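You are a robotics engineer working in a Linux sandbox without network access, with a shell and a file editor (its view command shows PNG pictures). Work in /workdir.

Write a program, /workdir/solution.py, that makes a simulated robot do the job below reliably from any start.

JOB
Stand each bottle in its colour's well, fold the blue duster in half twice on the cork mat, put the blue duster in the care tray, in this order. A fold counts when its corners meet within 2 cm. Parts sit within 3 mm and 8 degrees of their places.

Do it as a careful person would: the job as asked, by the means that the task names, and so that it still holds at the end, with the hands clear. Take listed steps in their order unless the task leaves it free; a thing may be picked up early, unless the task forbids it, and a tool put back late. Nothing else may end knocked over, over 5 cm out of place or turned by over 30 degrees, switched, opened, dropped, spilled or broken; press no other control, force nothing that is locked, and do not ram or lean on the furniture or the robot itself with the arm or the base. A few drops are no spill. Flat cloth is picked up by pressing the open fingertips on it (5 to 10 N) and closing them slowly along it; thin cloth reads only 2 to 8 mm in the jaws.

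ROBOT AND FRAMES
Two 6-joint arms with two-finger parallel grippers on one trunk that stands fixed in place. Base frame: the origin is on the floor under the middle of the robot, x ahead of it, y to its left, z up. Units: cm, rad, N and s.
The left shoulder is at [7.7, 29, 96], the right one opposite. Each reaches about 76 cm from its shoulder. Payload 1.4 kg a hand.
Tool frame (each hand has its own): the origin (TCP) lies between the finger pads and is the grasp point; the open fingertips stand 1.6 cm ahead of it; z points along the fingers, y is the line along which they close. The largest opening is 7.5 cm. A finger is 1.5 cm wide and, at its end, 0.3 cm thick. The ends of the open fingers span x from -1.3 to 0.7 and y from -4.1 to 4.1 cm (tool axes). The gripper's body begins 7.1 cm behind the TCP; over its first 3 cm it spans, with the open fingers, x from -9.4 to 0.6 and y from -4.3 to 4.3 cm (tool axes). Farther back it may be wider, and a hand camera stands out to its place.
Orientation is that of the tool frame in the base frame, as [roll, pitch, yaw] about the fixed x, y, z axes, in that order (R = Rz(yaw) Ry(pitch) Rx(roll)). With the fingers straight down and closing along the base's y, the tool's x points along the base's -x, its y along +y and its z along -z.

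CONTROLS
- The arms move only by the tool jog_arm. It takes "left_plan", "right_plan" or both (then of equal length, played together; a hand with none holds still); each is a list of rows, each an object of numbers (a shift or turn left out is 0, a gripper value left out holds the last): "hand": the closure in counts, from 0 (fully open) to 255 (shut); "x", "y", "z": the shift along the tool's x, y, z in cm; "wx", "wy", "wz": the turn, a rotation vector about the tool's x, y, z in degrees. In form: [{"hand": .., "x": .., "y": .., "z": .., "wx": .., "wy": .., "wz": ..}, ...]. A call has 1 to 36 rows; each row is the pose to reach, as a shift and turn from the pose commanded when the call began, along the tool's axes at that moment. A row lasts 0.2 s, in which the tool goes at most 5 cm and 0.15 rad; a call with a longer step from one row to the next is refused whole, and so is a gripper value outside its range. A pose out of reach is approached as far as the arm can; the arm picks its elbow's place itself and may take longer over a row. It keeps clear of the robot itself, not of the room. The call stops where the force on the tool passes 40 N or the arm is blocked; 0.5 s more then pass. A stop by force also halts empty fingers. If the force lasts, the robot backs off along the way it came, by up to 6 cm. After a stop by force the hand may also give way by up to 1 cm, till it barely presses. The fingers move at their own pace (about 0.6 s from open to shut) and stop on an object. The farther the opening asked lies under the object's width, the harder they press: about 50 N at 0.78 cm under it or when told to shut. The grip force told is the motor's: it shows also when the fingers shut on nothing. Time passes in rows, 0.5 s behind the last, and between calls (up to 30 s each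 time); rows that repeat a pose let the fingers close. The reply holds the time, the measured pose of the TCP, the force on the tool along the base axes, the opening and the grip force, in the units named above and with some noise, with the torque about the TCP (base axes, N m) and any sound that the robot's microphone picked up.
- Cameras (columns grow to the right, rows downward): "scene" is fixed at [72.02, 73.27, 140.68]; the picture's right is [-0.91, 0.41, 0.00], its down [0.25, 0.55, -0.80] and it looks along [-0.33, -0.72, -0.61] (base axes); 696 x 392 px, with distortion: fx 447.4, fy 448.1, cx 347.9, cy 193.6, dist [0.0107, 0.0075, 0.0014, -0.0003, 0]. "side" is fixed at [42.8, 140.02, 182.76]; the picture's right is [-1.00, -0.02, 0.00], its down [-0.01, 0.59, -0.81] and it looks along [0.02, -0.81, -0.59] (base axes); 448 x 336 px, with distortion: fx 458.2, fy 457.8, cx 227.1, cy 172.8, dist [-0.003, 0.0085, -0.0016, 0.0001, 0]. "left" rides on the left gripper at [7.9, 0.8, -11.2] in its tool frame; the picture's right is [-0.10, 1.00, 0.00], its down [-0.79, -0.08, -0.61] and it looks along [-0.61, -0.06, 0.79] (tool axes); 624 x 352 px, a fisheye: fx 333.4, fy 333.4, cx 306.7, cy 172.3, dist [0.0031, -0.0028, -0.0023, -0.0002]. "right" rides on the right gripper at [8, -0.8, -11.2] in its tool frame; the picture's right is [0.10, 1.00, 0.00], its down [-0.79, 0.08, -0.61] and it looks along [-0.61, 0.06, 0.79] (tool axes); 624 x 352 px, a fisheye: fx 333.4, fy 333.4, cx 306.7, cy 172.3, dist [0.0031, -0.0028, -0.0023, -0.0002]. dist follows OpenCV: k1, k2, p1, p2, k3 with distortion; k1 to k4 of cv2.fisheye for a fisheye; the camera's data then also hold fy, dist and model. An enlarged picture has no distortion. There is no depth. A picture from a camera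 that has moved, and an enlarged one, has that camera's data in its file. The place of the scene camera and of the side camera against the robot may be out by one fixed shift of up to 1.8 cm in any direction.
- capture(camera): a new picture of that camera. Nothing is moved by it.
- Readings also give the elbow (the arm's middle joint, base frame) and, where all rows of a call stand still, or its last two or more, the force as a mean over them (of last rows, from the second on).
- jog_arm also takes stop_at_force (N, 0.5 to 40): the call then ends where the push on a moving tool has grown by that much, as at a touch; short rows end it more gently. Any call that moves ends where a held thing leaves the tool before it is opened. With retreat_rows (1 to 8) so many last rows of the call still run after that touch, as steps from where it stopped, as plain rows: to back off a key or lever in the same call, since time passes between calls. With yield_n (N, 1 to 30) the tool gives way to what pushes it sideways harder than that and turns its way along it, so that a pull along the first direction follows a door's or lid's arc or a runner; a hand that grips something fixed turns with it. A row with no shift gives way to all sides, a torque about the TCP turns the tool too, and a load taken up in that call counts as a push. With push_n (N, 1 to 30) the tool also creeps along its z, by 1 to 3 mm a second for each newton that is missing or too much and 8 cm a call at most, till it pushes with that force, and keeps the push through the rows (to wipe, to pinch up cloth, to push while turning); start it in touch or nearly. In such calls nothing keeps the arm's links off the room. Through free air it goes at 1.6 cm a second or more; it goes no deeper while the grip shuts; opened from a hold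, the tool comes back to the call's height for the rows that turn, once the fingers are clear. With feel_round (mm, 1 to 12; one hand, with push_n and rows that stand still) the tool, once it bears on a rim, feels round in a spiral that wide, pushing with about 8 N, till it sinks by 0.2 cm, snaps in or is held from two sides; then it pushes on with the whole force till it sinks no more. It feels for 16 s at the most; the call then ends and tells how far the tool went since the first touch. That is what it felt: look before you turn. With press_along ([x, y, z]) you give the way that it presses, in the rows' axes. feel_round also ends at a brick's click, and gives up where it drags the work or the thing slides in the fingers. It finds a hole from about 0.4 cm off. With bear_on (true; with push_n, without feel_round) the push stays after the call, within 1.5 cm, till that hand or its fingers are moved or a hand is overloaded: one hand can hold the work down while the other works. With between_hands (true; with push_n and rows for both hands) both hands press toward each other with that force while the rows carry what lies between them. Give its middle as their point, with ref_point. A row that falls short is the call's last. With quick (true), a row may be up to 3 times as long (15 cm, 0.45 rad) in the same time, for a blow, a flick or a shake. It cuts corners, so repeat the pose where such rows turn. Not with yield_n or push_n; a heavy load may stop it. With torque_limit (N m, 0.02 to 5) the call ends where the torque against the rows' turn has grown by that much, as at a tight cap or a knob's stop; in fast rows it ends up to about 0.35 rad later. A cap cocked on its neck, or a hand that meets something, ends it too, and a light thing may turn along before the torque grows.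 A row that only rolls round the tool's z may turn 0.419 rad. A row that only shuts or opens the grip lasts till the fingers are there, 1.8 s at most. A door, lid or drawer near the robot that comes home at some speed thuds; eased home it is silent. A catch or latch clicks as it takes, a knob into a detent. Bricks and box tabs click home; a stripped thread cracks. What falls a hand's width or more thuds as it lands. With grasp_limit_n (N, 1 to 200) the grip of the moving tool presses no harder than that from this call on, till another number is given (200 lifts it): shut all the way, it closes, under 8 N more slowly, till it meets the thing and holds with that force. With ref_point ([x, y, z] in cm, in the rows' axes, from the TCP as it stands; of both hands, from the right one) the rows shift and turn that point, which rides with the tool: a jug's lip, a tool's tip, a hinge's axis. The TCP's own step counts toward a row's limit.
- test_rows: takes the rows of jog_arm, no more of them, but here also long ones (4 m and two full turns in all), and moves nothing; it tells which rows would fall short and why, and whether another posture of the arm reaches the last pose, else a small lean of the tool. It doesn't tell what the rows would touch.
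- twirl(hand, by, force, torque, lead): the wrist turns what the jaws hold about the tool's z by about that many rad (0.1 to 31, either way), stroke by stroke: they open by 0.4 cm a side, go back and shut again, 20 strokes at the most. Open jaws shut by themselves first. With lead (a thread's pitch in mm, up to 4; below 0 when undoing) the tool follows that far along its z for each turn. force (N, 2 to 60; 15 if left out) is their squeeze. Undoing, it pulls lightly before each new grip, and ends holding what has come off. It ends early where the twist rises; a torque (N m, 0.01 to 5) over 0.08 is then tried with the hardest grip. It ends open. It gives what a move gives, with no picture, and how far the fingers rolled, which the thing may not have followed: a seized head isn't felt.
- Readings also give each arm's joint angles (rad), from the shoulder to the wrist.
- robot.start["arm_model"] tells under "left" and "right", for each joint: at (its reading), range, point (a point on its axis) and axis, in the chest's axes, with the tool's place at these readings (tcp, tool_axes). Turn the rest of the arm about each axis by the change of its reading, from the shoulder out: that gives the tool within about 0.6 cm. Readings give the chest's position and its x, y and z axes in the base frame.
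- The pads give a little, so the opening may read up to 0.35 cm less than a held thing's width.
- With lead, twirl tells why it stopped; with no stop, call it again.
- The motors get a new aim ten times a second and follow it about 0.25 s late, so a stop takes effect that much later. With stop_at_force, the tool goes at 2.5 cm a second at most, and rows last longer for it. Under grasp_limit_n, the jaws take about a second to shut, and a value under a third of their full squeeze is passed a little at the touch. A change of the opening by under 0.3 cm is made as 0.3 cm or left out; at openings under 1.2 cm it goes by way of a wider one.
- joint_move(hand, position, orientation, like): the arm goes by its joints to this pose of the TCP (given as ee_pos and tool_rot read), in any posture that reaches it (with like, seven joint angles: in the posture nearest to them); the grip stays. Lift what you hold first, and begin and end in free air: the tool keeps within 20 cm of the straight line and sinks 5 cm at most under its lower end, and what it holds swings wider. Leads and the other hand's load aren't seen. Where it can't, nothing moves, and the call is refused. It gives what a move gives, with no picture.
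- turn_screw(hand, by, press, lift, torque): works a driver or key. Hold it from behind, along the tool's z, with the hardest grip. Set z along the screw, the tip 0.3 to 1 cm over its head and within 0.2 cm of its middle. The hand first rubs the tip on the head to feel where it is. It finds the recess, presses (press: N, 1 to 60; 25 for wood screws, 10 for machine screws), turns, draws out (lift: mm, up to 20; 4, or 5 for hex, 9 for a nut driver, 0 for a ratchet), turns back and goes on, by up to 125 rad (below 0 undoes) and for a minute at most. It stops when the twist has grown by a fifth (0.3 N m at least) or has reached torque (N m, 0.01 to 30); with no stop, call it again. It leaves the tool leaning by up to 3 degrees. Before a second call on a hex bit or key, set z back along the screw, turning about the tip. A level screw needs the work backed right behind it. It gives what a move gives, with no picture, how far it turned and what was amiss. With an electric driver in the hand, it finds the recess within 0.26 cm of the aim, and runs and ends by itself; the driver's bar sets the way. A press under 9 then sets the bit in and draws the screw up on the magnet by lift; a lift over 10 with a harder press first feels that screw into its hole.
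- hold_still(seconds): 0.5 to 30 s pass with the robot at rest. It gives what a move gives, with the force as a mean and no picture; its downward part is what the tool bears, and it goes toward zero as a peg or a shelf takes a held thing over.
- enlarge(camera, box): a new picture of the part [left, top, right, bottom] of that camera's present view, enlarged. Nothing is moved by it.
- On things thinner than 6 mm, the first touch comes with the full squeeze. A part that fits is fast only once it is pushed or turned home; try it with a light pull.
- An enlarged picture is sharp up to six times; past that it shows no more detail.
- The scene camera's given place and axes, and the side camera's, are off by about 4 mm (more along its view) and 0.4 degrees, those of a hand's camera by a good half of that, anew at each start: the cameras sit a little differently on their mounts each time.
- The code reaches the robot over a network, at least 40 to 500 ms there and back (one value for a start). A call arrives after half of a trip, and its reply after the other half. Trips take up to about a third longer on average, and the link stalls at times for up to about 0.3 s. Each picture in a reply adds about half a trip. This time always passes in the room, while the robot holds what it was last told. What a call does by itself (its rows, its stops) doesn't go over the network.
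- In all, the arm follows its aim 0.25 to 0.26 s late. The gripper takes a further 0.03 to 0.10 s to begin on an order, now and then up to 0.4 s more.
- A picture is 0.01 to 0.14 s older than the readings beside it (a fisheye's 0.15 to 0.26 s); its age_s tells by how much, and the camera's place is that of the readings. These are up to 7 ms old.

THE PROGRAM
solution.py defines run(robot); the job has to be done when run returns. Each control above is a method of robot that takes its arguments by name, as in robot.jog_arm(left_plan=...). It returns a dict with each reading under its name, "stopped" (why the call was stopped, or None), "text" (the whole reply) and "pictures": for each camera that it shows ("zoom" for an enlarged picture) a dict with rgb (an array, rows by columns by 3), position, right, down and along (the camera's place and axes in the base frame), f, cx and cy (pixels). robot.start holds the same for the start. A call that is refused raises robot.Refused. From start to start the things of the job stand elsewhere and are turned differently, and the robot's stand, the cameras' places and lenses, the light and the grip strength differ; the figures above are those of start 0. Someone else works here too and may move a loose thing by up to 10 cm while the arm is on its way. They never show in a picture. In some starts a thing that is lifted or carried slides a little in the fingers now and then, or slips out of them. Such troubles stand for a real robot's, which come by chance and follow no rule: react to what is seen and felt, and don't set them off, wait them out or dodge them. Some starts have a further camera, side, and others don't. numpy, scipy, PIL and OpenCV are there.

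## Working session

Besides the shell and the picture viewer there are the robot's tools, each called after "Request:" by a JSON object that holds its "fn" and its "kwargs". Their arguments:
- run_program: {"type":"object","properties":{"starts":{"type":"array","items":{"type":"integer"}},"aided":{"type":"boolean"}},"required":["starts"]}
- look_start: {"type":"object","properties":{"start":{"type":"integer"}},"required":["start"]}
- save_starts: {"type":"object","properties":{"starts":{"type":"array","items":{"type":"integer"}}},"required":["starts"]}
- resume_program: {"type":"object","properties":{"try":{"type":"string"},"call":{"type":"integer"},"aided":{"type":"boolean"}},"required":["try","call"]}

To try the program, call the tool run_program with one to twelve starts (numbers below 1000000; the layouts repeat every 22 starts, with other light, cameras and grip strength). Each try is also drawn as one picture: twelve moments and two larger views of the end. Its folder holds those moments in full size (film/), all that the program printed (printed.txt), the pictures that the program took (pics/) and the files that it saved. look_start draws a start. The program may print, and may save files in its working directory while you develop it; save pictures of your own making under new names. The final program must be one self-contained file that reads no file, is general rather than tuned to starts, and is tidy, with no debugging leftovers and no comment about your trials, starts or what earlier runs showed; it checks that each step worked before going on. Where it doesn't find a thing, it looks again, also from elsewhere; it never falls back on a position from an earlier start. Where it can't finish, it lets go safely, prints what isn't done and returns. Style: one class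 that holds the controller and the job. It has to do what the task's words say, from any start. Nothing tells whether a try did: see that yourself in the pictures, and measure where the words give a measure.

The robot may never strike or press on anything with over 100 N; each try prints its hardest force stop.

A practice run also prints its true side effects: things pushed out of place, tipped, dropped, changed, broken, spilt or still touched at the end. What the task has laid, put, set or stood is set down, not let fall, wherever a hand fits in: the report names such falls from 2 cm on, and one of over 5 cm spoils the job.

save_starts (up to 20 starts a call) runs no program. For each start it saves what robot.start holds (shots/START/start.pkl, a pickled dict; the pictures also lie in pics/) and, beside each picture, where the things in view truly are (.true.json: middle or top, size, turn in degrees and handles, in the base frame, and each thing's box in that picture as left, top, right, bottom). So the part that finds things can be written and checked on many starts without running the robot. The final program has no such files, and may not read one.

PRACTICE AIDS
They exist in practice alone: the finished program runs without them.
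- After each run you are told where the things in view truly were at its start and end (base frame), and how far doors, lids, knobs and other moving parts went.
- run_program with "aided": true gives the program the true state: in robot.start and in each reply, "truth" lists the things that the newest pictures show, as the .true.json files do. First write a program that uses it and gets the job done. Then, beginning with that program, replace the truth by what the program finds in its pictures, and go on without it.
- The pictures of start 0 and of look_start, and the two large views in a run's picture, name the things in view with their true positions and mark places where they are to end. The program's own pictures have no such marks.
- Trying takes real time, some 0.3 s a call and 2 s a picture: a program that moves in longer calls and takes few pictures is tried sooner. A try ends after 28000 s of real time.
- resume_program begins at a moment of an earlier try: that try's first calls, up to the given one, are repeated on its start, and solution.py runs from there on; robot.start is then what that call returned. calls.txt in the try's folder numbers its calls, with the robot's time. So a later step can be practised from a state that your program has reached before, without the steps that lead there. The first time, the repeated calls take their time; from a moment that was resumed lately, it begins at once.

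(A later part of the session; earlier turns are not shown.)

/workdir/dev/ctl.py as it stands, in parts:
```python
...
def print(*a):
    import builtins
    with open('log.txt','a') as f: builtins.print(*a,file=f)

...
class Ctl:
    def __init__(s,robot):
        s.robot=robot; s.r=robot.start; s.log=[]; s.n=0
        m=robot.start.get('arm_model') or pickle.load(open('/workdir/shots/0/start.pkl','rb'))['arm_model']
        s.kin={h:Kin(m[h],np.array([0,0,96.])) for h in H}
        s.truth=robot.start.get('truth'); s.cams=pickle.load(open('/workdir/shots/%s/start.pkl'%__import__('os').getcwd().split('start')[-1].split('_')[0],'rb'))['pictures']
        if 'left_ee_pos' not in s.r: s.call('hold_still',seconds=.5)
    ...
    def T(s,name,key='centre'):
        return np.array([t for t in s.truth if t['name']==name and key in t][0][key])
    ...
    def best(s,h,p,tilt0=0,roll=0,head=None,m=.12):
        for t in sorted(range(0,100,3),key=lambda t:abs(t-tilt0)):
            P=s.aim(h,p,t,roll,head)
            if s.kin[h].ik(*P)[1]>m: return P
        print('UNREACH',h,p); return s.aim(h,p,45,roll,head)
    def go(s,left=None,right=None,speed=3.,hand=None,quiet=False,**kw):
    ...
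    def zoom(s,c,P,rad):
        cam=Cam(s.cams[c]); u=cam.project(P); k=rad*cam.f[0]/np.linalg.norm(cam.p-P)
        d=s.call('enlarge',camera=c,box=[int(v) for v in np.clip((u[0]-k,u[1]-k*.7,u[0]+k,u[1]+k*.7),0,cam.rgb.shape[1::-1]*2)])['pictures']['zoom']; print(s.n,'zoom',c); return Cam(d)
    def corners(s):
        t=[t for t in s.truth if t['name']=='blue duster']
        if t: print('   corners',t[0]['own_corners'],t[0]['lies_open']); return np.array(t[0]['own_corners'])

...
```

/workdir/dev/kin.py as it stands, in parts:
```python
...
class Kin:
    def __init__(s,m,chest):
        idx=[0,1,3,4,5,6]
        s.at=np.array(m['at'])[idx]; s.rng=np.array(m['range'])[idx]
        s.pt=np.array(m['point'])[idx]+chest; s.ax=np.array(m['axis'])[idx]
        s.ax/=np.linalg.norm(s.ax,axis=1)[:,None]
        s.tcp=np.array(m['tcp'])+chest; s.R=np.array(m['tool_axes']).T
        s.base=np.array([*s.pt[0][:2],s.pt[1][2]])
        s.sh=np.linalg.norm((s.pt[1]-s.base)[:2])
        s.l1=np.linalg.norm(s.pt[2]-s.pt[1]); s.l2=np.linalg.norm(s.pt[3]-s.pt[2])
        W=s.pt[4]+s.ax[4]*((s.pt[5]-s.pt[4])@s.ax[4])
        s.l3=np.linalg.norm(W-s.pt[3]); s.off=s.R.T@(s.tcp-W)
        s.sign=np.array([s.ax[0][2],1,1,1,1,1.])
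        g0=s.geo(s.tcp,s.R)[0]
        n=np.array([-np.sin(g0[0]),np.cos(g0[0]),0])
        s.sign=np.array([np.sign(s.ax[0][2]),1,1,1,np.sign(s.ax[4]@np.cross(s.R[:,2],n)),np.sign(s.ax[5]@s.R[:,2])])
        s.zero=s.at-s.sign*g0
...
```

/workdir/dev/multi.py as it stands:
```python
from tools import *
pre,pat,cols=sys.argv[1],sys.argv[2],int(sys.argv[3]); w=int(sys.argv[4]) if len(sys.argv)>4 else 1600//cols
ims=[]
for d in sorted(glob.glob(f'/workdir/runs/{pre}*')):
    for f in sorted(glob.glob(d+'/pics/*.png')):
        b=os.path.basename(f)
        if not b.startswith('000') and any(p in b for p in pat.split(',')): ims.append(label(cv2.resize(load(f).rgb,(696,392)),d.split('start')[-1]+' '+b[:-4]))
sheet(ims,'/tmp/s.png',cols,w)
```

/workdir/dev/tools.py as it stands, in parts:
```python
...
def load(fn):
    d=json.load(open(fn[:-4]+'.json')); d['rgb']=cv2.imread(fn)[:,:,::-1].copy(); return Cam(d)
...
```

View /tmp/s.png

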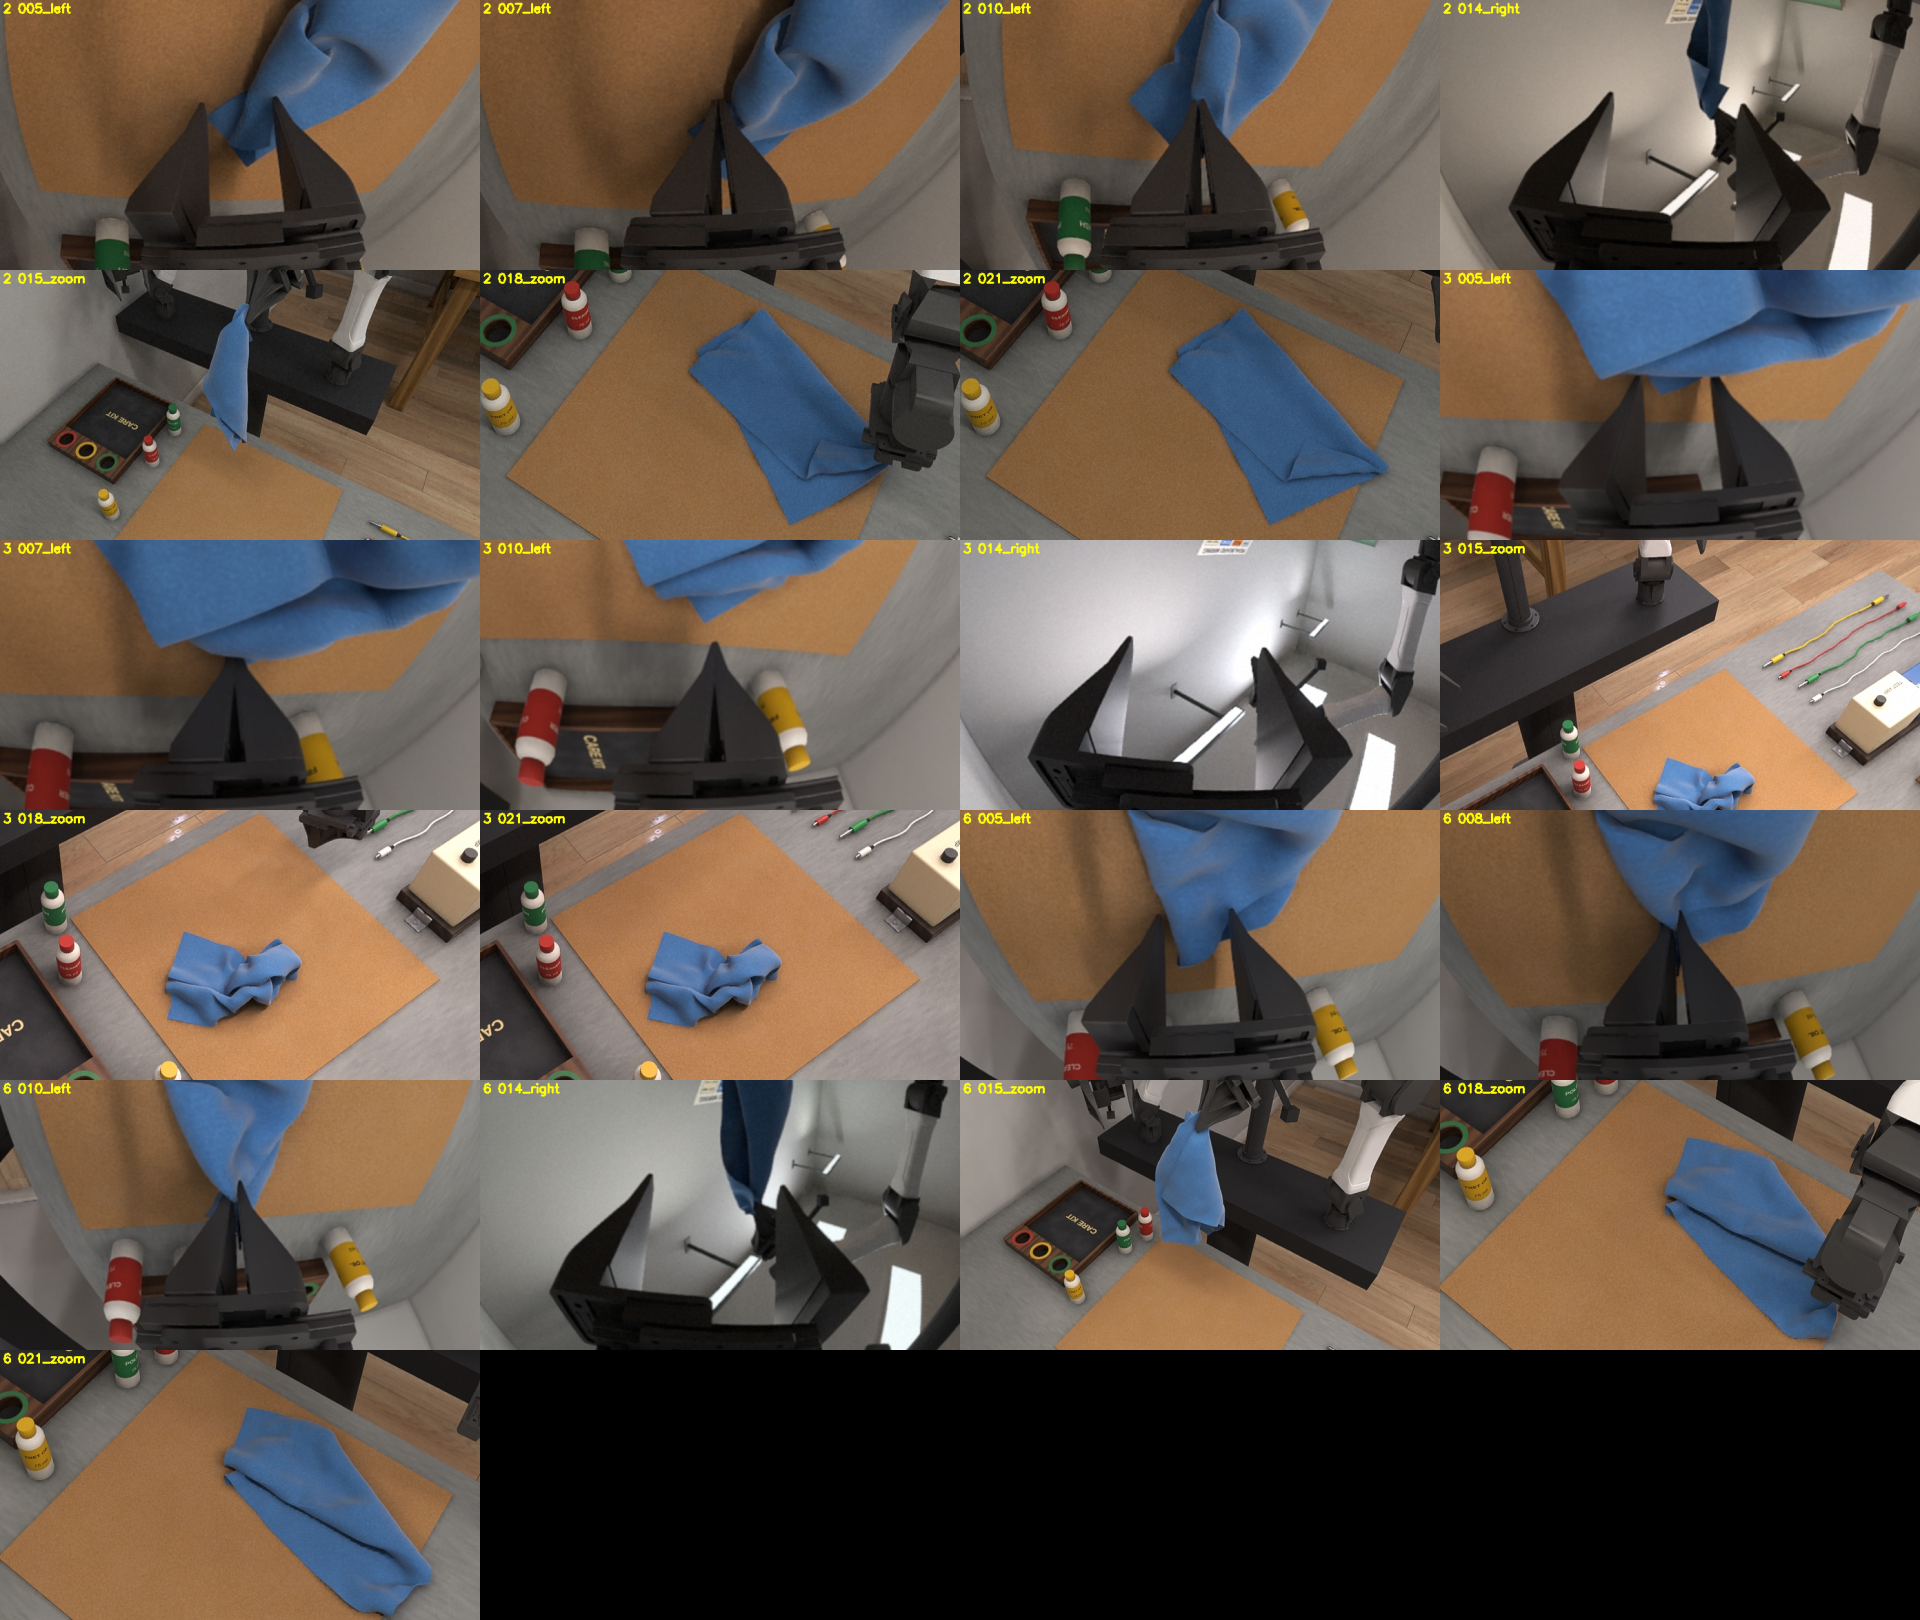

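```bash
cd /workdir; cat > solution.py <<'E'
import sys; sys.path.insert(0,'/workdir/dev')
from ctl import *
def run(robot):
    c=Ctl(robot)
    t=c.T('care tray','top')
    c.go(right=c.best('right',(25,-25,100),20))
    c.zoom('scene',t+[14,0,2],15)
    c.zoom('scene',t+[14,0,2],5)
    c.zoom('scene',c.T('fret oil bottle'),10)
    c.zoom('side',c.T('fret oil bottle'),10)
    c.zoom('scene',t+[0,0,2],30)
    c.go(left=c.best('left',(35,15,95),45,head=-45),hand=120)
    c.zoom('scene',np.array([33,18,98]),20)
    c.zoom('side',np.array([33,18,98]),25)
    c.go(left=c.best('left',(35,15,90),0,head=-45))
    c.zoom('scene',np.array([35,15,100]),22)
    c.zoom('side',np.array([35,15,100]),25)
E
```

```text
(no output)
```

Request:
{"fn": "run_program", "kwargs": {"starts": [3], "aided": true}}

```text
start 3: the program ran to its end; ended at 8 s after 12 calls; force stops 0; side effects: none; picture: runs/007_start3/film.png
truly, at the start (base frame, cm): polish bottle middle [26.8, -6.0, 79.4], turned -110.0 degrees; fret oil bottle middle [59.5, -8.3, 79.4], turned 10.0 degrees; cleaner bottle middle [36.2, -9.1, 79.4], turned -19.0 degrees; blue duster middle [51.9, 11.7, 76.5], its own corners [[57.0, 14.3, 74.4], [50.8, 20.2, 74.4], [39.7, 10.8, 74.4], [49.4, -0.3, 74.5]], 25% lying open; cork mat top [48.0, 17.5, 74.3], turned -90.0 degrees; care tray top [39.0, -25.0, 74.6], turned -90.0 degrees; care tray middle [42.0, -25.0, 75.5], turned -90.0 degrees; red plug middle [37.0, 49.2, 74.6], turned 90.0 degrees
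truly, at the end (base frame, cm): polish bottle middle [26.8, -6.0, 79.4], turned -110.0 degrees; fret oil bottle middle [59.5, -8.3, 79.4], turned 10.0 degrees; cleaner bottle middle [36.2, -9.1, 79.4], turned -19.0 degrees; blue duster middle [51.9, 11.7, 76.5], its own corners [[57.0, 14.3, 74.4], [50.8, 20.2, 74.4], [39.7, 10.8, 74.4], [49.4, -0.3, 74.5]], 25% lying open; cork mat top [48.0, 17.5, 74.3], turned -90.0 degrees; care tray top [39.0, -25.0, 74.6], turned -90.0 degrees; care tray middle [42.0, -25.0, 75.5], turned -90.0 degrees; red plug middle [37.0, 49.2, 74.6], turned 90.0 degrees; yellow plug middle [32.2, 50.2, 74.6], turned 90.0 degrees; white plug middle [46.6, 50.0, 74.6], turned 90.0 degrees; green plug middle [41.8, 52.6, 74.6], turned 90.0 degrees
```

```bash
cd /workdir; python3 dev/multi.py 007 zoom 3 640
```

```text
(no output)
```

View /tmp/s.png

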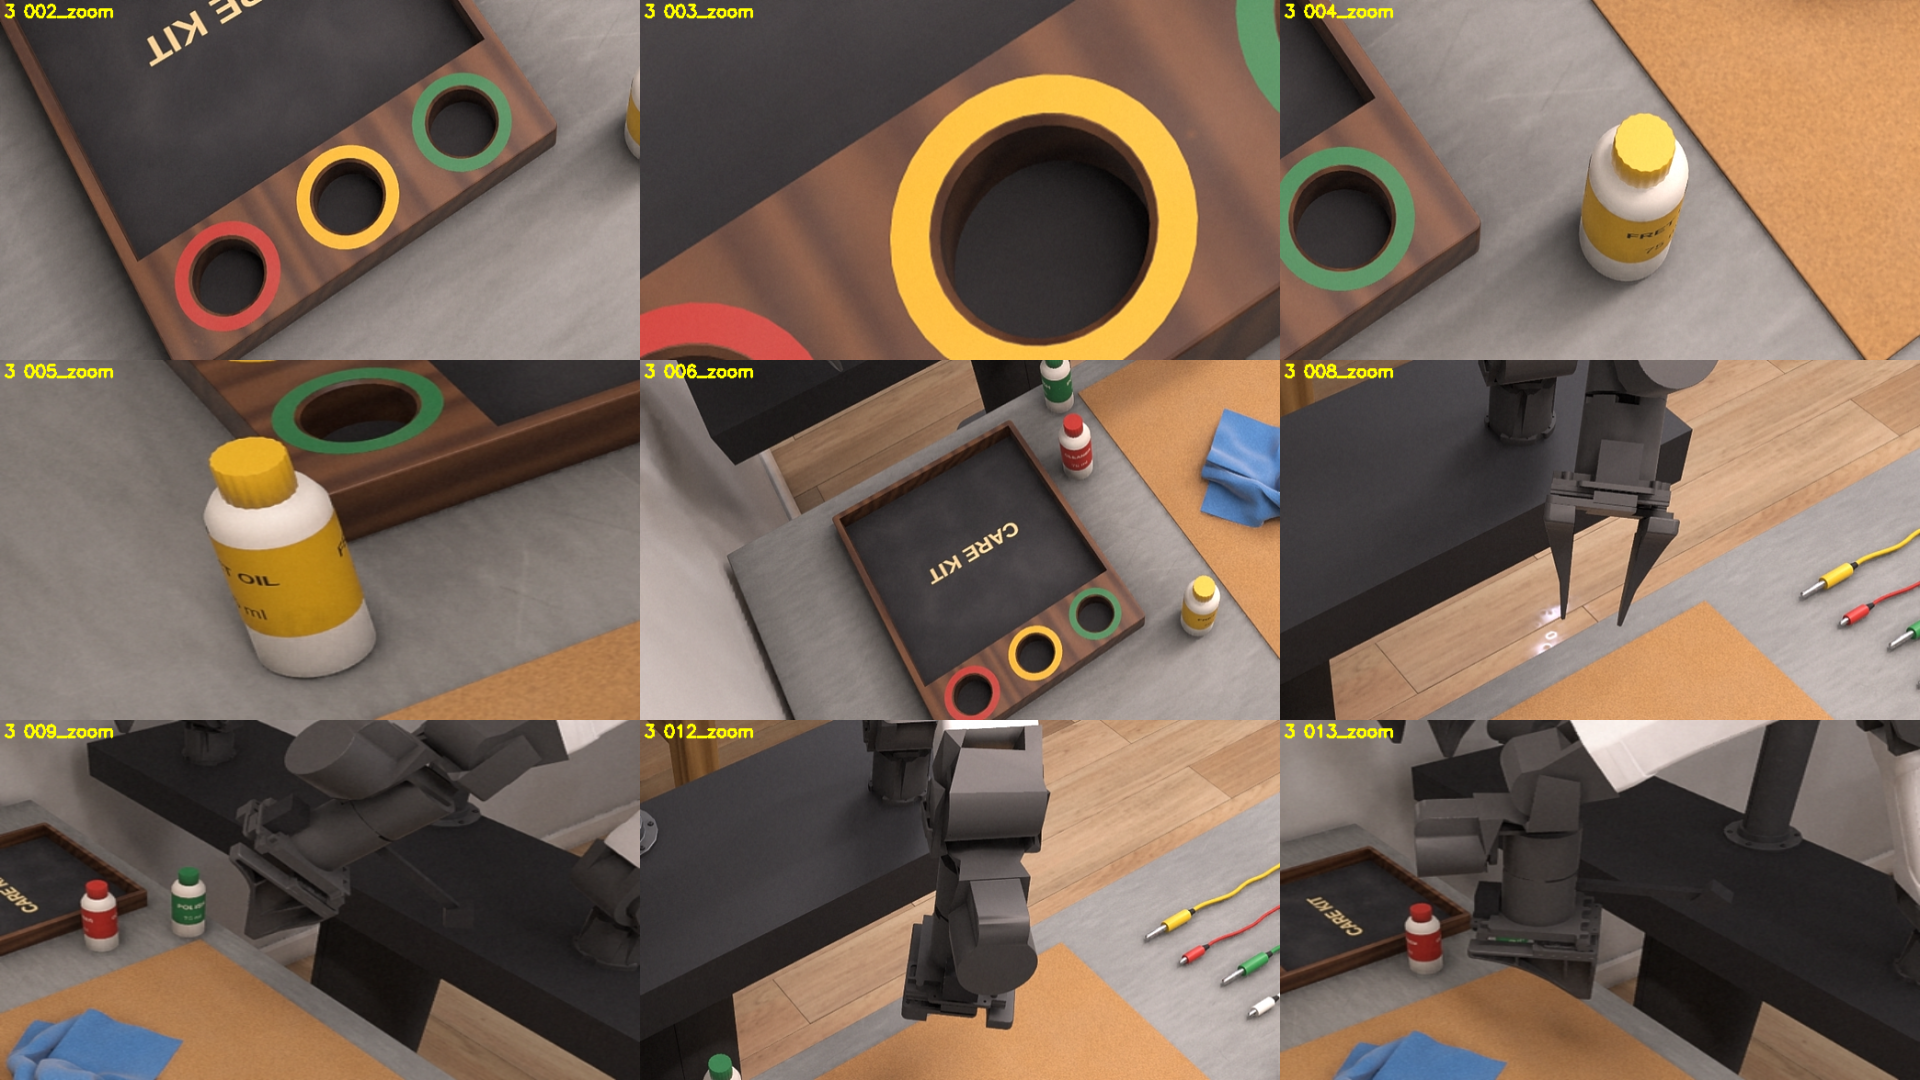

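```bash
cd /workdir; mkdir -p src; cat > src/00_head.py <<'E'
"""Stand three bottles in their wells, fold the duster twice on the cork mat, put it in the tray.

Lengths are in cm and angles in rad unless a name says otherwise. All places are in a world
frame that is tied to the cork mat: its edges locate the fixed cameras and calibrate both arms.
"""
import itertools
from types import SimpleNamespace

import cv2
import numpy as np
from scipy import ndimage
from scipy.optimize import least_squares
from scipy.spatial.transform import Rotation

HANDS = ("left", "right")
UP = np.array([0.0, 0.0, 1.0])
DOWN = np.diag([-1.0, 1.0, -1.0])
SQUARE = np.array([[-0.5, -0.5], [0.5, -0.5], [0.5, 0.5], [-0.5, 0.5]])

# The gripper.
FULL_OPENING = 7.5
TIP_AHEAD = 1.6

# Sizes of the things of the job.
MAT_SIDE, MAT_THICKNESS = 41.6, 0.3

# Spread of an arm's errors: joint offsets, sag of three joints, base shift, base turn,
# shift and turn of the hand camera on its mount.
ARM_SPREAD = np.r_[[0.035] * 6, [0.01] * 3, [2.0] * 3, [0.015] * 3, [0.2] * 3, [0.005] * 3]
CAMERA_SPREAD = np.r_[[1.0] * 3, [0.007] * 3]


class Unfinished(Exception):
    """A step of the job could not be done."""


E
cat > src/10_geom.py <<'E'
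# ---------------------------------------------------------------- geometry

def norm(v):
    return np.linalg.norm(v, axis=-1)


def unit(v):
    v = np.asarray(v, float)
    return v / (norm(v)[..., None] + 1e-12)


def turn(vector):
    """Rotation matrix of a rotation vector."""
    return cv2.Rodrigues(np.asarray(vector, float))[0]


def turn_vector(matrix):
    return Rotation.from_matrix(matrix).as_rotvec()


def wrap(angle, period=2 * np.pi):
    return (angle + period / 2) % period - period / 2


def bearing(v):
    return np.arctan2(v[1], v[0])


def direction(angle):
    return np.array([np.cos(angle), np.sin(angle)])


def across(v):
    """A plane vector turned a quarter to the left."""
    return np.stack([-v[..., 1], v[..., 0]], -1)


def at_height(xy, z):
    xy = np.asarray(xy, float)[..., :2]
    return np.concatenate([xy, np.broadcast_to(z, xy.shape[:-1])[..., None]], -1)


def rectangle(centre, yaw, size):
    """Corners of a rectangle in the plane, counter-clockwise."""
    return centre[:2] + (SQUARE * size) @ turn(UP * yaw)[:2, :2].T


def tool_axes(heading, tilt, roll=0.0):
    """Fingers leaning by `tilt` from straight down toward `heading`, rolled about themselves."""
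    return turn(UP * heading) @ turn([0, -tilt, 0]) @ DOWN @ turn(UP * roll)


# ---------------------------------------------------------------- kinematics

def arm_geometry(model, chest):
    """Link lengths and joint conventions of an arm, from the robot's own model."""
    used = [0, 1, 3, 4, 5, 6]
    point, axis = np.array(model["point"])[used] + chest, unit(np.array(model["axis"])[used])
    tcp, axes = np.array(model["tcp"]) + chest, np.array(model["tool_axes"]).T
    wrist = point[4] + axis[4] * ((point[5] - point[4]) @ axis[4])
    arm = SimpleNamespace(
        point=point, axis=axis, tcp=tcp, axes=Rotation.from_matrix(axes).as_matrix(),
        at=np.array(model["at"])[used], range=np.array(model["range"])[used],
        base=at_height(point[0], point[1, 2]), shoulder=norm(point[1, :2] - point[0, :2]),
        links=norm(np.diff([*point[1:4], wrist], axis=0)), hand=axes.T @ (tcp - wrist))
    arm.sign = np.sign([axis[0, 2], 1, 1, 1, axis[4] @ np.cross(axes[:, 2], axis[1]),
                        axis[5] @ axes[:, 2]])
    arm.zero = arm.at - arm.sign * link_angles(arm, tcp, axes)[0]
    return arm


def link_angles(arm, position, axes):
    """Closed-form angles of the six links for a tool pose, and the reach that is left."""
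    upper, fore, last = arm.links
    wrist = position - axes @ arm.hand - arm.base
    heading = bearing(wrist)
    cos, sin = np.cos(heading), np.sin(heading)
    x, z = (np.array([[cos, sin, 0], [-sin, cos, 0], [0, 0, 1]]) @ axes).T[::2]
    pitch = np.arctan2(z[0], z[2]) % (2 * np.pi)
    out = np.hypot(*wrist[:2]) - arm.shoulder - last * np.sin(pitch)
    rise = wrist[2] - last * np.cos(pitch)
    span = np.hypot(out, rise)
    elbow = np.arccos(np.clip((span ** 2 - upper ** 2 - fore ** 2) / (2 * upper * fore), -1, 1))
    shoulder = np.arctan2(out, rise) - np.arctan2(fore * np.sin(elbow),
                                                  upper + fore * np.cos(elbow))
    roll = np.arctan2(-x[1], (x[0] * z[2] - x[2] * z[0]))
    angles = [heading, shoulder, elbow, pitch - shoulder - elbow,
              np.arcsin(np.clip(z[1], -1, 1)), -roll]
    return np.array(angles), upper + fore - span


def inverse(arm, position, axes):
    """Joint readings for a tool pose, and how far they stay from any limit (below 0: beyond)."""
    angles, reach = link_angles(arm, position, axes)
    joints = arm.zero + arm.sign * angles
    margin = min((joints - arm.range[:, 0]).min(), (arm.range[:, 1] - joints).min(), reach / 8)
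    return joints, margin


def forward(arm, joints):
    """Tool position and axes for joint readings, and a point on each joint's axis."""
    axes, shift, points = np.eye(3), np.zeros(3), []
    for point, axis, angle in zip(arm.point, arm.axis, joints - arm.at):
        points.append(axes @ point + shift)
        axes = axes @ turn(axis * angle)
        shift = points[-1] - axes @ point
    return axes @ arm.tcp + shift, axes @ arm.axes, np.array(points)


def true_pose(arm, error, position, axes):
    """Where the tool really is when it reads this pose."""
    joints = inverse(arm, position, axes)[0]
    read_position, read_axes, points = forward(arm, joints)
    lever = (points[4, :2] - points[1:4, :2]) @ unit(points[4, :2] - arm.base[:2])
    sag = np.r_[0, error[6:9] * lever / [40, 25, 7], 0, 0]
    bent_position, bent_axes, _ = forward(arm, joints + error[:6] + sag)
    lean = turn(error[12:15])
    position = bent_position + position - read_position
    return (arm.base + error[9:12] + lean @ (position - arm.base),
            lean @ bent_axes @ read_axes.T @ axes)


def read_pose(arm, error, position, axes):
    """The pose that the tool reads when it really is at this one."""
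    guess = position, axes
    for _ in range(3):
        real = true_pose(arm, error, *guess)
        guess = guess[0] + position - real[0], axes @ real[1].T @ guess[1]
    return guess


# ---------------------------------------------------------------- pictures

def project(view, points):
    """Pixels of world points; those behind the camera come out far off the picture."""
    local = (np.asarray(points, float) - view.position) @ view.axes
    k = view.dist
    if view.fisheye:
        radius = norm(local[..., :2]) + 1e-9
        angle = np.arctan2(radius, local[..., 2])
        flat = local[..., :2] * (angle * np.polyval([*k[3::-1], 1], angle ** 2) / radius)[..., None]
    else:
        x, y = np.moveaxis(local[..., :2] / np.maximum(local[..., 2:], 1e-3), -1, 0).clip(-3, 3)
        square = x * x + y * y
        gain = np.polyval([k[4], k[1], k[0], 1], square)
        flat = np.stack([x * gain + 2 * k[2] * x * y + k[3] * (square + 2 * x * x),
                         y * gain + 2 * k[3] * x * y + k[2] * (square + 2 * y * y)], -1)
    return np.where(local[..., 2:] > 0.1, flat * view.focal + view.centre, -1e4)


def sight_lines(view, pixels):
    """Unit rays through pixels, in the camera's own axes."""
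    flat = ((np.asarray(pixels, float) - view.centre) / view.focal).reshape(-1, 1, 2)
    undistort = cv2.fisheye.undistortPoints if view.fisheye else cv2.undistortPoints
    return unit(at_height(undistort(flat, np.eye(3), view.dist)[:, 0], 1.0))


def back_project(view, pixels, z):
    """World points at height z that are seen at these pixels."""
    rays = sight_lines(view, pixels) @ view.axes.T
    return view.position + rays * ((z - view.position[2]) / rays[:, 2])[:, None]


def sample(image, pixels):
    """Values of a float picture at a grid of pixels; NaN outside it."""
    return cv2.remap(image, pixels.astype(np.float32), None, cv2.INTER_LINEAR,
                     borderMode=cv2.BORDER_CONSTANT, borderValue=(np.nan,) * 3)


def plane_grid(centre, half, step):
    """World x, y of the cells of a square map; the column is x and the row is y."""
    ticks = np.arange(-half, half + step / 2, step)
    return np.stack(np.meshgrid(ticks, ticks), -1) + centre[:2]


def warmth(rgb):
    """High for cork, about zero for the bench, and well below zero for the duster."""
    return (rgb[..., 0] - rgb[..., 2]) / (rgb.sum(-1) + 12)


def mat_edge_rays(view, corners, reach):
    """Rays to the mat's rim, sought within `reach` pixels of where it is expected.

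    Returns the rays in the camera's axes and, for each, the two ends of its edge."""
    image = cv2.GaussianBlur(view.rgb, (0, 0), 0.8)
    steps = np.arange(-reach - 5, reach + 5.1, 0.5)
    found, ends = [], []
    for side in range(4):
        first, second = corners[side], corners[(side + 1) % 4]
        inward = at_height(across(unit(second - first)), 0)
        points = first + np.linspace(0.03, 0.97, 36)[:, None] * (second - first)
        pixels = project(view, points)
        normal = across(unit(project(view, points + 0.1 * unit(second - first)) - pixels))
        normal *= np.sign(((project(view, points + 0.1 * inward) - pixels) * normal).sum(1))[:, None]
        strips = np.nan_to_num(sample(image, pixels[:, None] + steps[:, None] * normal[:, None]))
        warm, light = warmth(strips), strips.sum(-1)
        outer, inner = np.s_[:, :-14], np.s_[:, 14:]
        ratio = light[outer] / (light[inner] + 1)
        plausible = ((light[inner] > 100) & (ratio > 0.6) & (ratio < 1.7)
                     & (abs(warm[outer]) < 0.13) & (warm[inner] > 0.1) & (warm[inner] < 0.4))
        rise = (warm[inner] - warm[outer]) * plausible
        for row, best in enumerate(rise.argmax(1)):
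            if rise[row, best] > 0.11 and 3 <= best < rise.shape[1] - 3:
                window = np.s_[best - 3:best + 18]
                slope = np.diff(warm[row, window])
                slope = np.maximum(slope - 0.2 * slope.max(), 0)
                shift = slope @ (steps[window][1:] - 0.25) / slope.sum()
                found.append(pixels[row] + shift * normal[row])
                flank_shows = (view.position - first) @ inward < 0
                ends.append(np.array([first, second]) - UP * MAT_THICKNESS * flank_shows / 2)
    if len(found) < 12:
        return None
    return sight_lines(view, found), np.array(ends)


def edge_misfit(position, axes, rays, ends):
    """How far rays pass from their edges, in thousandths of a rad."""
    planes = unit(np.cross(ends[:, 0] - position, ends[:, 1] - position))
    return 1000 * ((rays @ axes.T) * planes).sum(1)


E
cat > src/30_ctl.py <<'E'
class CareKitJob:
    """The controller of both arms and the job that they do."""

    def __init__(self, robot):
        self.robot = robot
        self.state = robot.start
        chest = np.array(self.state["chest position"])
        self.arms = {h: arm_geometry(self.state["arm_model"][h], chest) for h in HANDS}
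        self.errors = {h: np.zeros(len(ARM_SPREAD)) for h in HANDS}
        self.edges_seen = {h: [] for h in HANDS}
        self.fixed = [name for name in robot.start["pictures"] if name not in HANDS]
        self.errors.update({name: np.zeros(6) for name in self.fixed})
        self.views = {name: self.make_view(name, picture)
                      for name, picture in robot.start["pictures"].items()}
        self.mat = self.mat_yaw = None

    # ------------------------------------------------------------ cameras and calibration

    def make_view(self, name, picture):
        axes = np.array([picture[key] for key in ("right", "down", "along")], float).T
        view = SimpleNamespace(
            name=name, rgb=picture["rgb"].astype(np.float32),
            given=(np.array(picture["position"], float), Rotation.from_matrix(axes).as_matrix()),
            focal=np.array([picture["f"], picture.get("fy", picture["f"])]),
            centre=np.array([picture["cx"], picture["cy"]]),
            dist=np.array(picture.get("dist", np.zeros(5)), float),
            fisheye=picture.get("model") == "fisheye",
            tool=self.reading(name) if name in HANDS else None)
        return self.locate(view)

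    def camera_pose(self, view, error):
        position, axes = view.given
        if view.tool is None:
            return position + error[:3], turn(error[3:]) @ axes
        real = true_pose(self.arms[view.name], error, *view.tool)
        mount = view.tool[1].T
        return (real[0] + real[1] @ (mount @ (position - view.tool[0]) + error[15:18]),
                real[1] @ turn(error[18:]) @ mount @ axes)

    def locate(self, view):
        view.position, view.axes = self.camera_pose(view, self.errors[view.name])
        return view

    def mat_corners(self):
        return at_height(rectangle(self.mat, self.mat_yaw, MAT_SIDE), self.mat[2])

    def find_mat(self):
        """Search the fixed cameras' pictures for a cork square, then fit it and them exactly."""
        step, chest = 0.6, np.array(self.state["chest position"])
        grid = plane_grid(chest + [50, 0, 0], 66, step)
        cells = plane_grid(np.zeros(2), 0.62 * MAT_SIDE, step)
        best = -np.inf
        for z in chest[2] - np.arange(10, 36, 1.5):
            warm = sum(np.nan_to_num(np.clip(sample(
                warmth(self.views[name].rgb), project(self.views[name], at_height(grid, z))),
                0.02, 0.2) - 0.11) for name in self.fixed).astype(np.float32)
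            for yaw in np.radians(np.arange(-12, 13, 3)):
                depth = MAT_SIDE / 2 - abs(cells @ turn(UP * yaw)[:2, :2]).max(-1)
                template = np.sign(depth) * (abs(depth) < 2.5)
                score = cv2.filter2D(warm, -1, template.astype(np.float32))
                if score.max() > best:
                    best = score.max()
                    self.mat = at_height(grid.reshape(-1, 2)[score.argmax()], z)
                    self.mat_yaw = yaw
        for reach in (14, 6, 3):
            self.fit_mat(reach)

    def fit_mat(self, reach):
        middle, yaw = self.mat, self.mat_yaw
        seen = {name: mat_edge_rays(self.views[name], self.mat_corners(), reach)
                for name in self.fixed}
        seen = {name: edges for name, edges in seen.items() if edges}
        if not seen:
            raise Unfinished("the cork mat was not found")

        def misfit(x):
            parts = [x[4:] / np.tile(CAMERA_SPREAD, len(seen))]
            for error, (name, (rays, ends)) in zip(x[4:].reshape(-1, 6), seen.items()):
                moved = (ends - middle) @ turn(UP * x[3]).T + middle + x[:3]
                miss = edge_misfit(*self.camera_pose(self.views[name], error), rays, moved)
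                parts.append(np.arcsinh(miss / 0.5))
            return np.concatenate(parts)

        start = np.concatenate([np.zeros(4)] + [self.errors[name] for name in seen])
        x = least_squares(misfit, start, x_scale="jac").x
        self.mat, self.mat_yaw = middle + x[:3], yaw + x[3]
        for error, name in zip(x[4:].reshape(-1, 6), seen):
            self.errors[name] = error
            self.locate(self.views[name])

    def calibrate(self, view):
        """Refine an arm's errors by the mat's edges in one more picture of its camera."""
        hand, seen = view.name, self.edges_seen[view.name]

        def misfit(x, pictures):
            error = x * ARM_SPREAD
            return np.concatenate([x] + [
                np.arcsinh(edge_misfit(*self.camera_pose(v, error), *edges)) * 3 / len(edges[0]) ** 0.5
                for v, edges in pictures])

        for reach in (36, 12, 4) if not seen else (16, 5) if len(seen) < 3 else (6,):
            edges = mat_edge_rays(view, self.mat_corners(), reach)
            if edges is None:
                return
            fit = least_squares(misfit, self.errors[hand] / ARM_SPREAD,
                                args=(seen + [(view, edges)],), max_nfev=12)
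            self.errors[hand] = fit.x * ARM_SPREAD
            self.locate(view)
        seen.append((view, edges))

    # ------------------------------------------------------------ moving

    def reading(self, hand):
        return (np.array(self.state[hand + "_ee_pos"], float),
                Rotation.from_euler("xyz", self.state[hand + "_tool_rot"]).as_matrix())

    def pose(self, hand):
        return true_pose(self.arms[hand], self.errors[hand], *self.reading(hand))

E
cat > dev/build.sh <<'E'
cd /workdir; cat src/*.py > dev/job.py
E
sh dev/build.sh; cat > /tmp/a.py <<'E'
import sys,pickle,json,time; sys.path.insert(0,'/workdir/dev')
from job import *
np.set_printoptions(precision=2,suppress=True,linewidth=200)
for s in range(0,40):
    d=pickle.load(open(f'/workdir/shots/{s}/start.pkl','rb'))
    if s%2: del d['pictures']['side']
    t=[t for t in json.load(open(f'/workdir/shots/{s}/pics/000_scene.true.json'))['things'] if t['name']=='cork mat'][0]['top']
    j=CareKitJob(SimpleNamespace(start=d)); t0=time.time(); j.find_mat(); t1=time.time()
    o=[]
    for h in HANDS: j.calibrate(j.views[h])
    for n,v in j.views.items():
        e=mat_edge_rays(v,j.mat_corners(),4)
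        o.append((n,len(e[0]),float(np.median(abs(edge_misfit(v.position,v.axes,*e))).round(2))) if e else None)
    a=j.arms['left']; q=a.at+np.random.uniform(-.4,.4,6)
    print(s,j.mat-t,round(np.degrees(j.mat_yaw),2),o,'%.1f %.1f'%(t1-t0,time.time()-t1),abs(inverse(a,*forward(a,q)[:2])[0]-q).max().round(3))
E
python3 /tmp/a.py
```

```text
0 [ 0.77 -0.08  0.72] 0.12 [('scene', 112, 0.08), ('right', 91, 0.24), ('left', 110, 0.28), ('side', 135, 0.18)] 0.9 0.4 0.0
1 [-0.54  1.27  0.09] 0.16 [('scene', 136, 0.11), ('right', 77, 0.12), ('left', 86, 0.22)] 0.7 0.3 0.0
2 [-0.42 -0.22  0.49] -0.16 [('scene', 106, 0.12), ('right', 95, 0.22), ('left', 85, 0.25), ('side', 123, 0.08)] 0.8 0.4 0.0
3 [ 0.74 -0.09  0.57] 0.08 [('scene', 144, 0.09), ('right', 77, 0.18), ('left', 80, 0.32)] 0.6 0.4 0.0
4 [-0.56 -0.67  0.63] -0.09 [('scene', 97, 0.09), ('right', 93, 0.17), ('left', 101, 0.28), ('side', 122, 0.07)] 0.8 0.4 0.0
5 [0.29 0.87 0.61] -0.1 [('scene', 142, 0.13), ('right', 121, 0.21), ('left', 89, 0.25)] 0.7 0.4 0.0
6 [ 1.09 -0.99  0.93] -0.12 [('scene', 99, 0.07), ('right', 75, 0.22), ('left', 103, 0.16), ('side', 144, 0.08)] 0.8 0.4 0.0
7 [-0.74  1.7   0.28] -0.21 [('scene', 109, 0.1), ('right', 70, 0.14), ('left', 89, 0.27)] 0.7 0.3 0.0
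8 [-0.53  0.92  0.93] 0.2 [('scene', 125, 0.09), ('right', 95, 0.23), ('left', 97, 0.21), ('side', 140, 0.1)] 0.9 0.4 0.0
9 [-0.51  0.53  0.85] 0.01 [('scene', 96, 0.09), ('right', 74, 0.15), ('left', 119, 0.15)] 0.7 0.3 0.0
10 [0.93 0.8  0.5 ] -0.04 [('scene', 92, 0.11), ('right', 56, 0.19), ('left', 93, 0.22), ('side', 130, 0.13)] 0.8 0.4 0.0
11 [-0.17  1.66  0.38] -0.04 [('scene', 123, 0.12), ('right', 67, 0.29), ('left', 88, 0.23)] 0.6 0.4 0.0
12 [-0.2   1.43  0.58] 0.2 [('scene', 94, 0.07), ('right', 87, 0.13), ('left', 124, 0.2), ('side', 144, 0.15)] 0.8 0.3 0.0
13 [1.13 0.01 0.21] -0.18 [('scene', 88, 0.06), ('right', 82, 0.18), ('left', 103, 0.21)] 0.7 0.4 0.0
14 [-0.24 -0.54  0.88] 0.09 [('scene', 123, 0.07), ('right', 95, 0.2), ('left', 121, 0.15), ('side', 133, 0.14)] 0.9 0.3 0.0
15 [-0.63  0.64  0.17] -0.19 [('scene', 92, 0.06), ('right', 85, 0.13), ('left', 104, 0.19)] 0.7 0.4 0.0
16 [1.31 0.7  0.69] -0.09 [('scene', 99, 0.08), ('right', 114, 0.21), ('left', 104, 0.36), ('side', 118, 0.17)] 0.8 0.3 0.0
17 [0.19 0.21 0.48] 0.03 [('scene', 132, 0.09), ('right', 73, 0.2), ('left', 113, 0.36)] 0.7 0.4 0.0
18 [ 0.65 -0.68  0.35] -0.01 [('scene', 131, 0.08), ('right', 73, 0.16), ('left', 110, 0.32), ('side', 144, 0.07)] 0.8 0.4 0.0
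19 [ 1.54 -0.3   0.9 ] 0.05 [('scene', 93, 0.1), ('right', 83, 0.19), ('left', 86, 0.17)] 0.6 0.4 0.0
20 [-0.91  0.16  0.63] 0.12 [('scene', 132, 0.1), ('right', 84, 0.16), ('left', 89, 0.17), ('side', 134, 0.11)] 0.7 0.3 0.0
21 [ 0.35 -0.94  1.25] 0.19 [('scene', 104, 0.11), ('right', 75, 0.22), ('left', 86, 0.23)] 0.6 0.3 0.0
22 [0.19 1.65 0.95] 0.01 [('scene', 96, 0.11), ('right', 105, 0.23), ('left', 100, 0.15), ('side', 144, 0.13)] 0.9 0.4 0.0
23 [0.97 0.06 1.  ] 0.57 [('scene', 140, 0.13), ('right', 78, 0.18), ('left', 107, 0.26)] 0.6 0.3 0.0
24 [ 0.37 -0.23  0.59] -0.1 [('scene', 139, 0.15), ('right', 84, 0.22), ('left', 126, 0.21), ('side', 134, 0.13)] 0.9 0.3 0.0
25 [-0.73  0.3   0.57] -0.12 [('scene', 97, 0.06), ('right', 109, 0.27), ('left', 86, 0.25)] 0.7 0.3 0.0
26 [-0.12  1.27  0.59] 0.13 [('scene', 92, 0.09), ('right', 89, 0.2), ('left', 104, 0.16), ('side', 144, 0.1)] 0.8 0.4 0.0
27 [-0.49  1.81  0.41] 0.06 [('scene', 134, 0.1), ('right', 120, 0.27), ('left', 95, 0.2)] 0.6 0.4 0.0
28 [1.01 1.31 0.88] 0.13 [('scene', 134, 0.1), ('right', 91, 0.25), ('left', 108, 0.23), ('side', 133, 0.12)] 0.8 0.3 0.0
29 [1.32 0.41 0.62] -0.06 [('scene', 92, 0.06), ('right', 101, 0.16), ('left', 91, 0.17)] 0.7 0.3 0.0
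30 [ 0.79 -0.41  0.73] 0.04 [('scene', 108, 0.09), ('right', 95, 0.22), ('left', 94, 0.17), ('side', 144, 0.09)] 0.9 0.3 0.0
31 [-0.65  1.34  0.55] 0.09 [('scene', 97, 0.08), ('right', 81, 0.14), ('left', 111, 0.19)] 0.6 0.3 0.0
32 [-0.15 -0.98  0.4 ] -0.24 [('scene', 115, 0.08), ('right', 96, 0.18), ('left', 93, 0.18), ('side', 123, 0.09)] 0.8 0.4 0.0
33 [0.04 0.08 1.33] 0.12 [('scene', 96, 0.08), ('right', 81, 0.23), ('left', 92, 0.28)] 0.7 0.3 0.0
34 [1.16 0.34 0.56] 0.06 [('scene', 110, 0.12), ('right', 87, 0.18), ('left', 89, 0.21), ('side', 118, 0.1)] 0.8 0.4 0.0
35 [-0.37  0.09  0.74] -0.18 [('scene', 141, 0.09), ('right', 80, 0.24), ('left', 100, 0.25)] 0.6 0.4 0.0
36 [-0.81  1.06  1.08] 0.09 [('scene', 91, 0.07), ('right', 76, 0.15), ('left', 100, 0.22), ('side', 140, 0.11)] 0.8 0.3 0.0
37 [ 0.89 -0.66  0.82] 0.13 [('scene', 100, 0.08), ('right', 108, 0.22), ('left', 100, 0.18)] 0.7 0.3 0.0
38 [ 0.18 -0.75  0.85] 0.06 [('scene', 136, 0.11), ('right', 104, 0.24), ('left', 96, 0.21), ('side', 141, 0.11)] 0.8 0.4 0.0
39 [-0.02 -0.48  0.62] 0.06 [('scene', 125, 0.11), ('right', 75, 0.18), ('left', 112, 0.23)] 0.6 0.4 0.0
```

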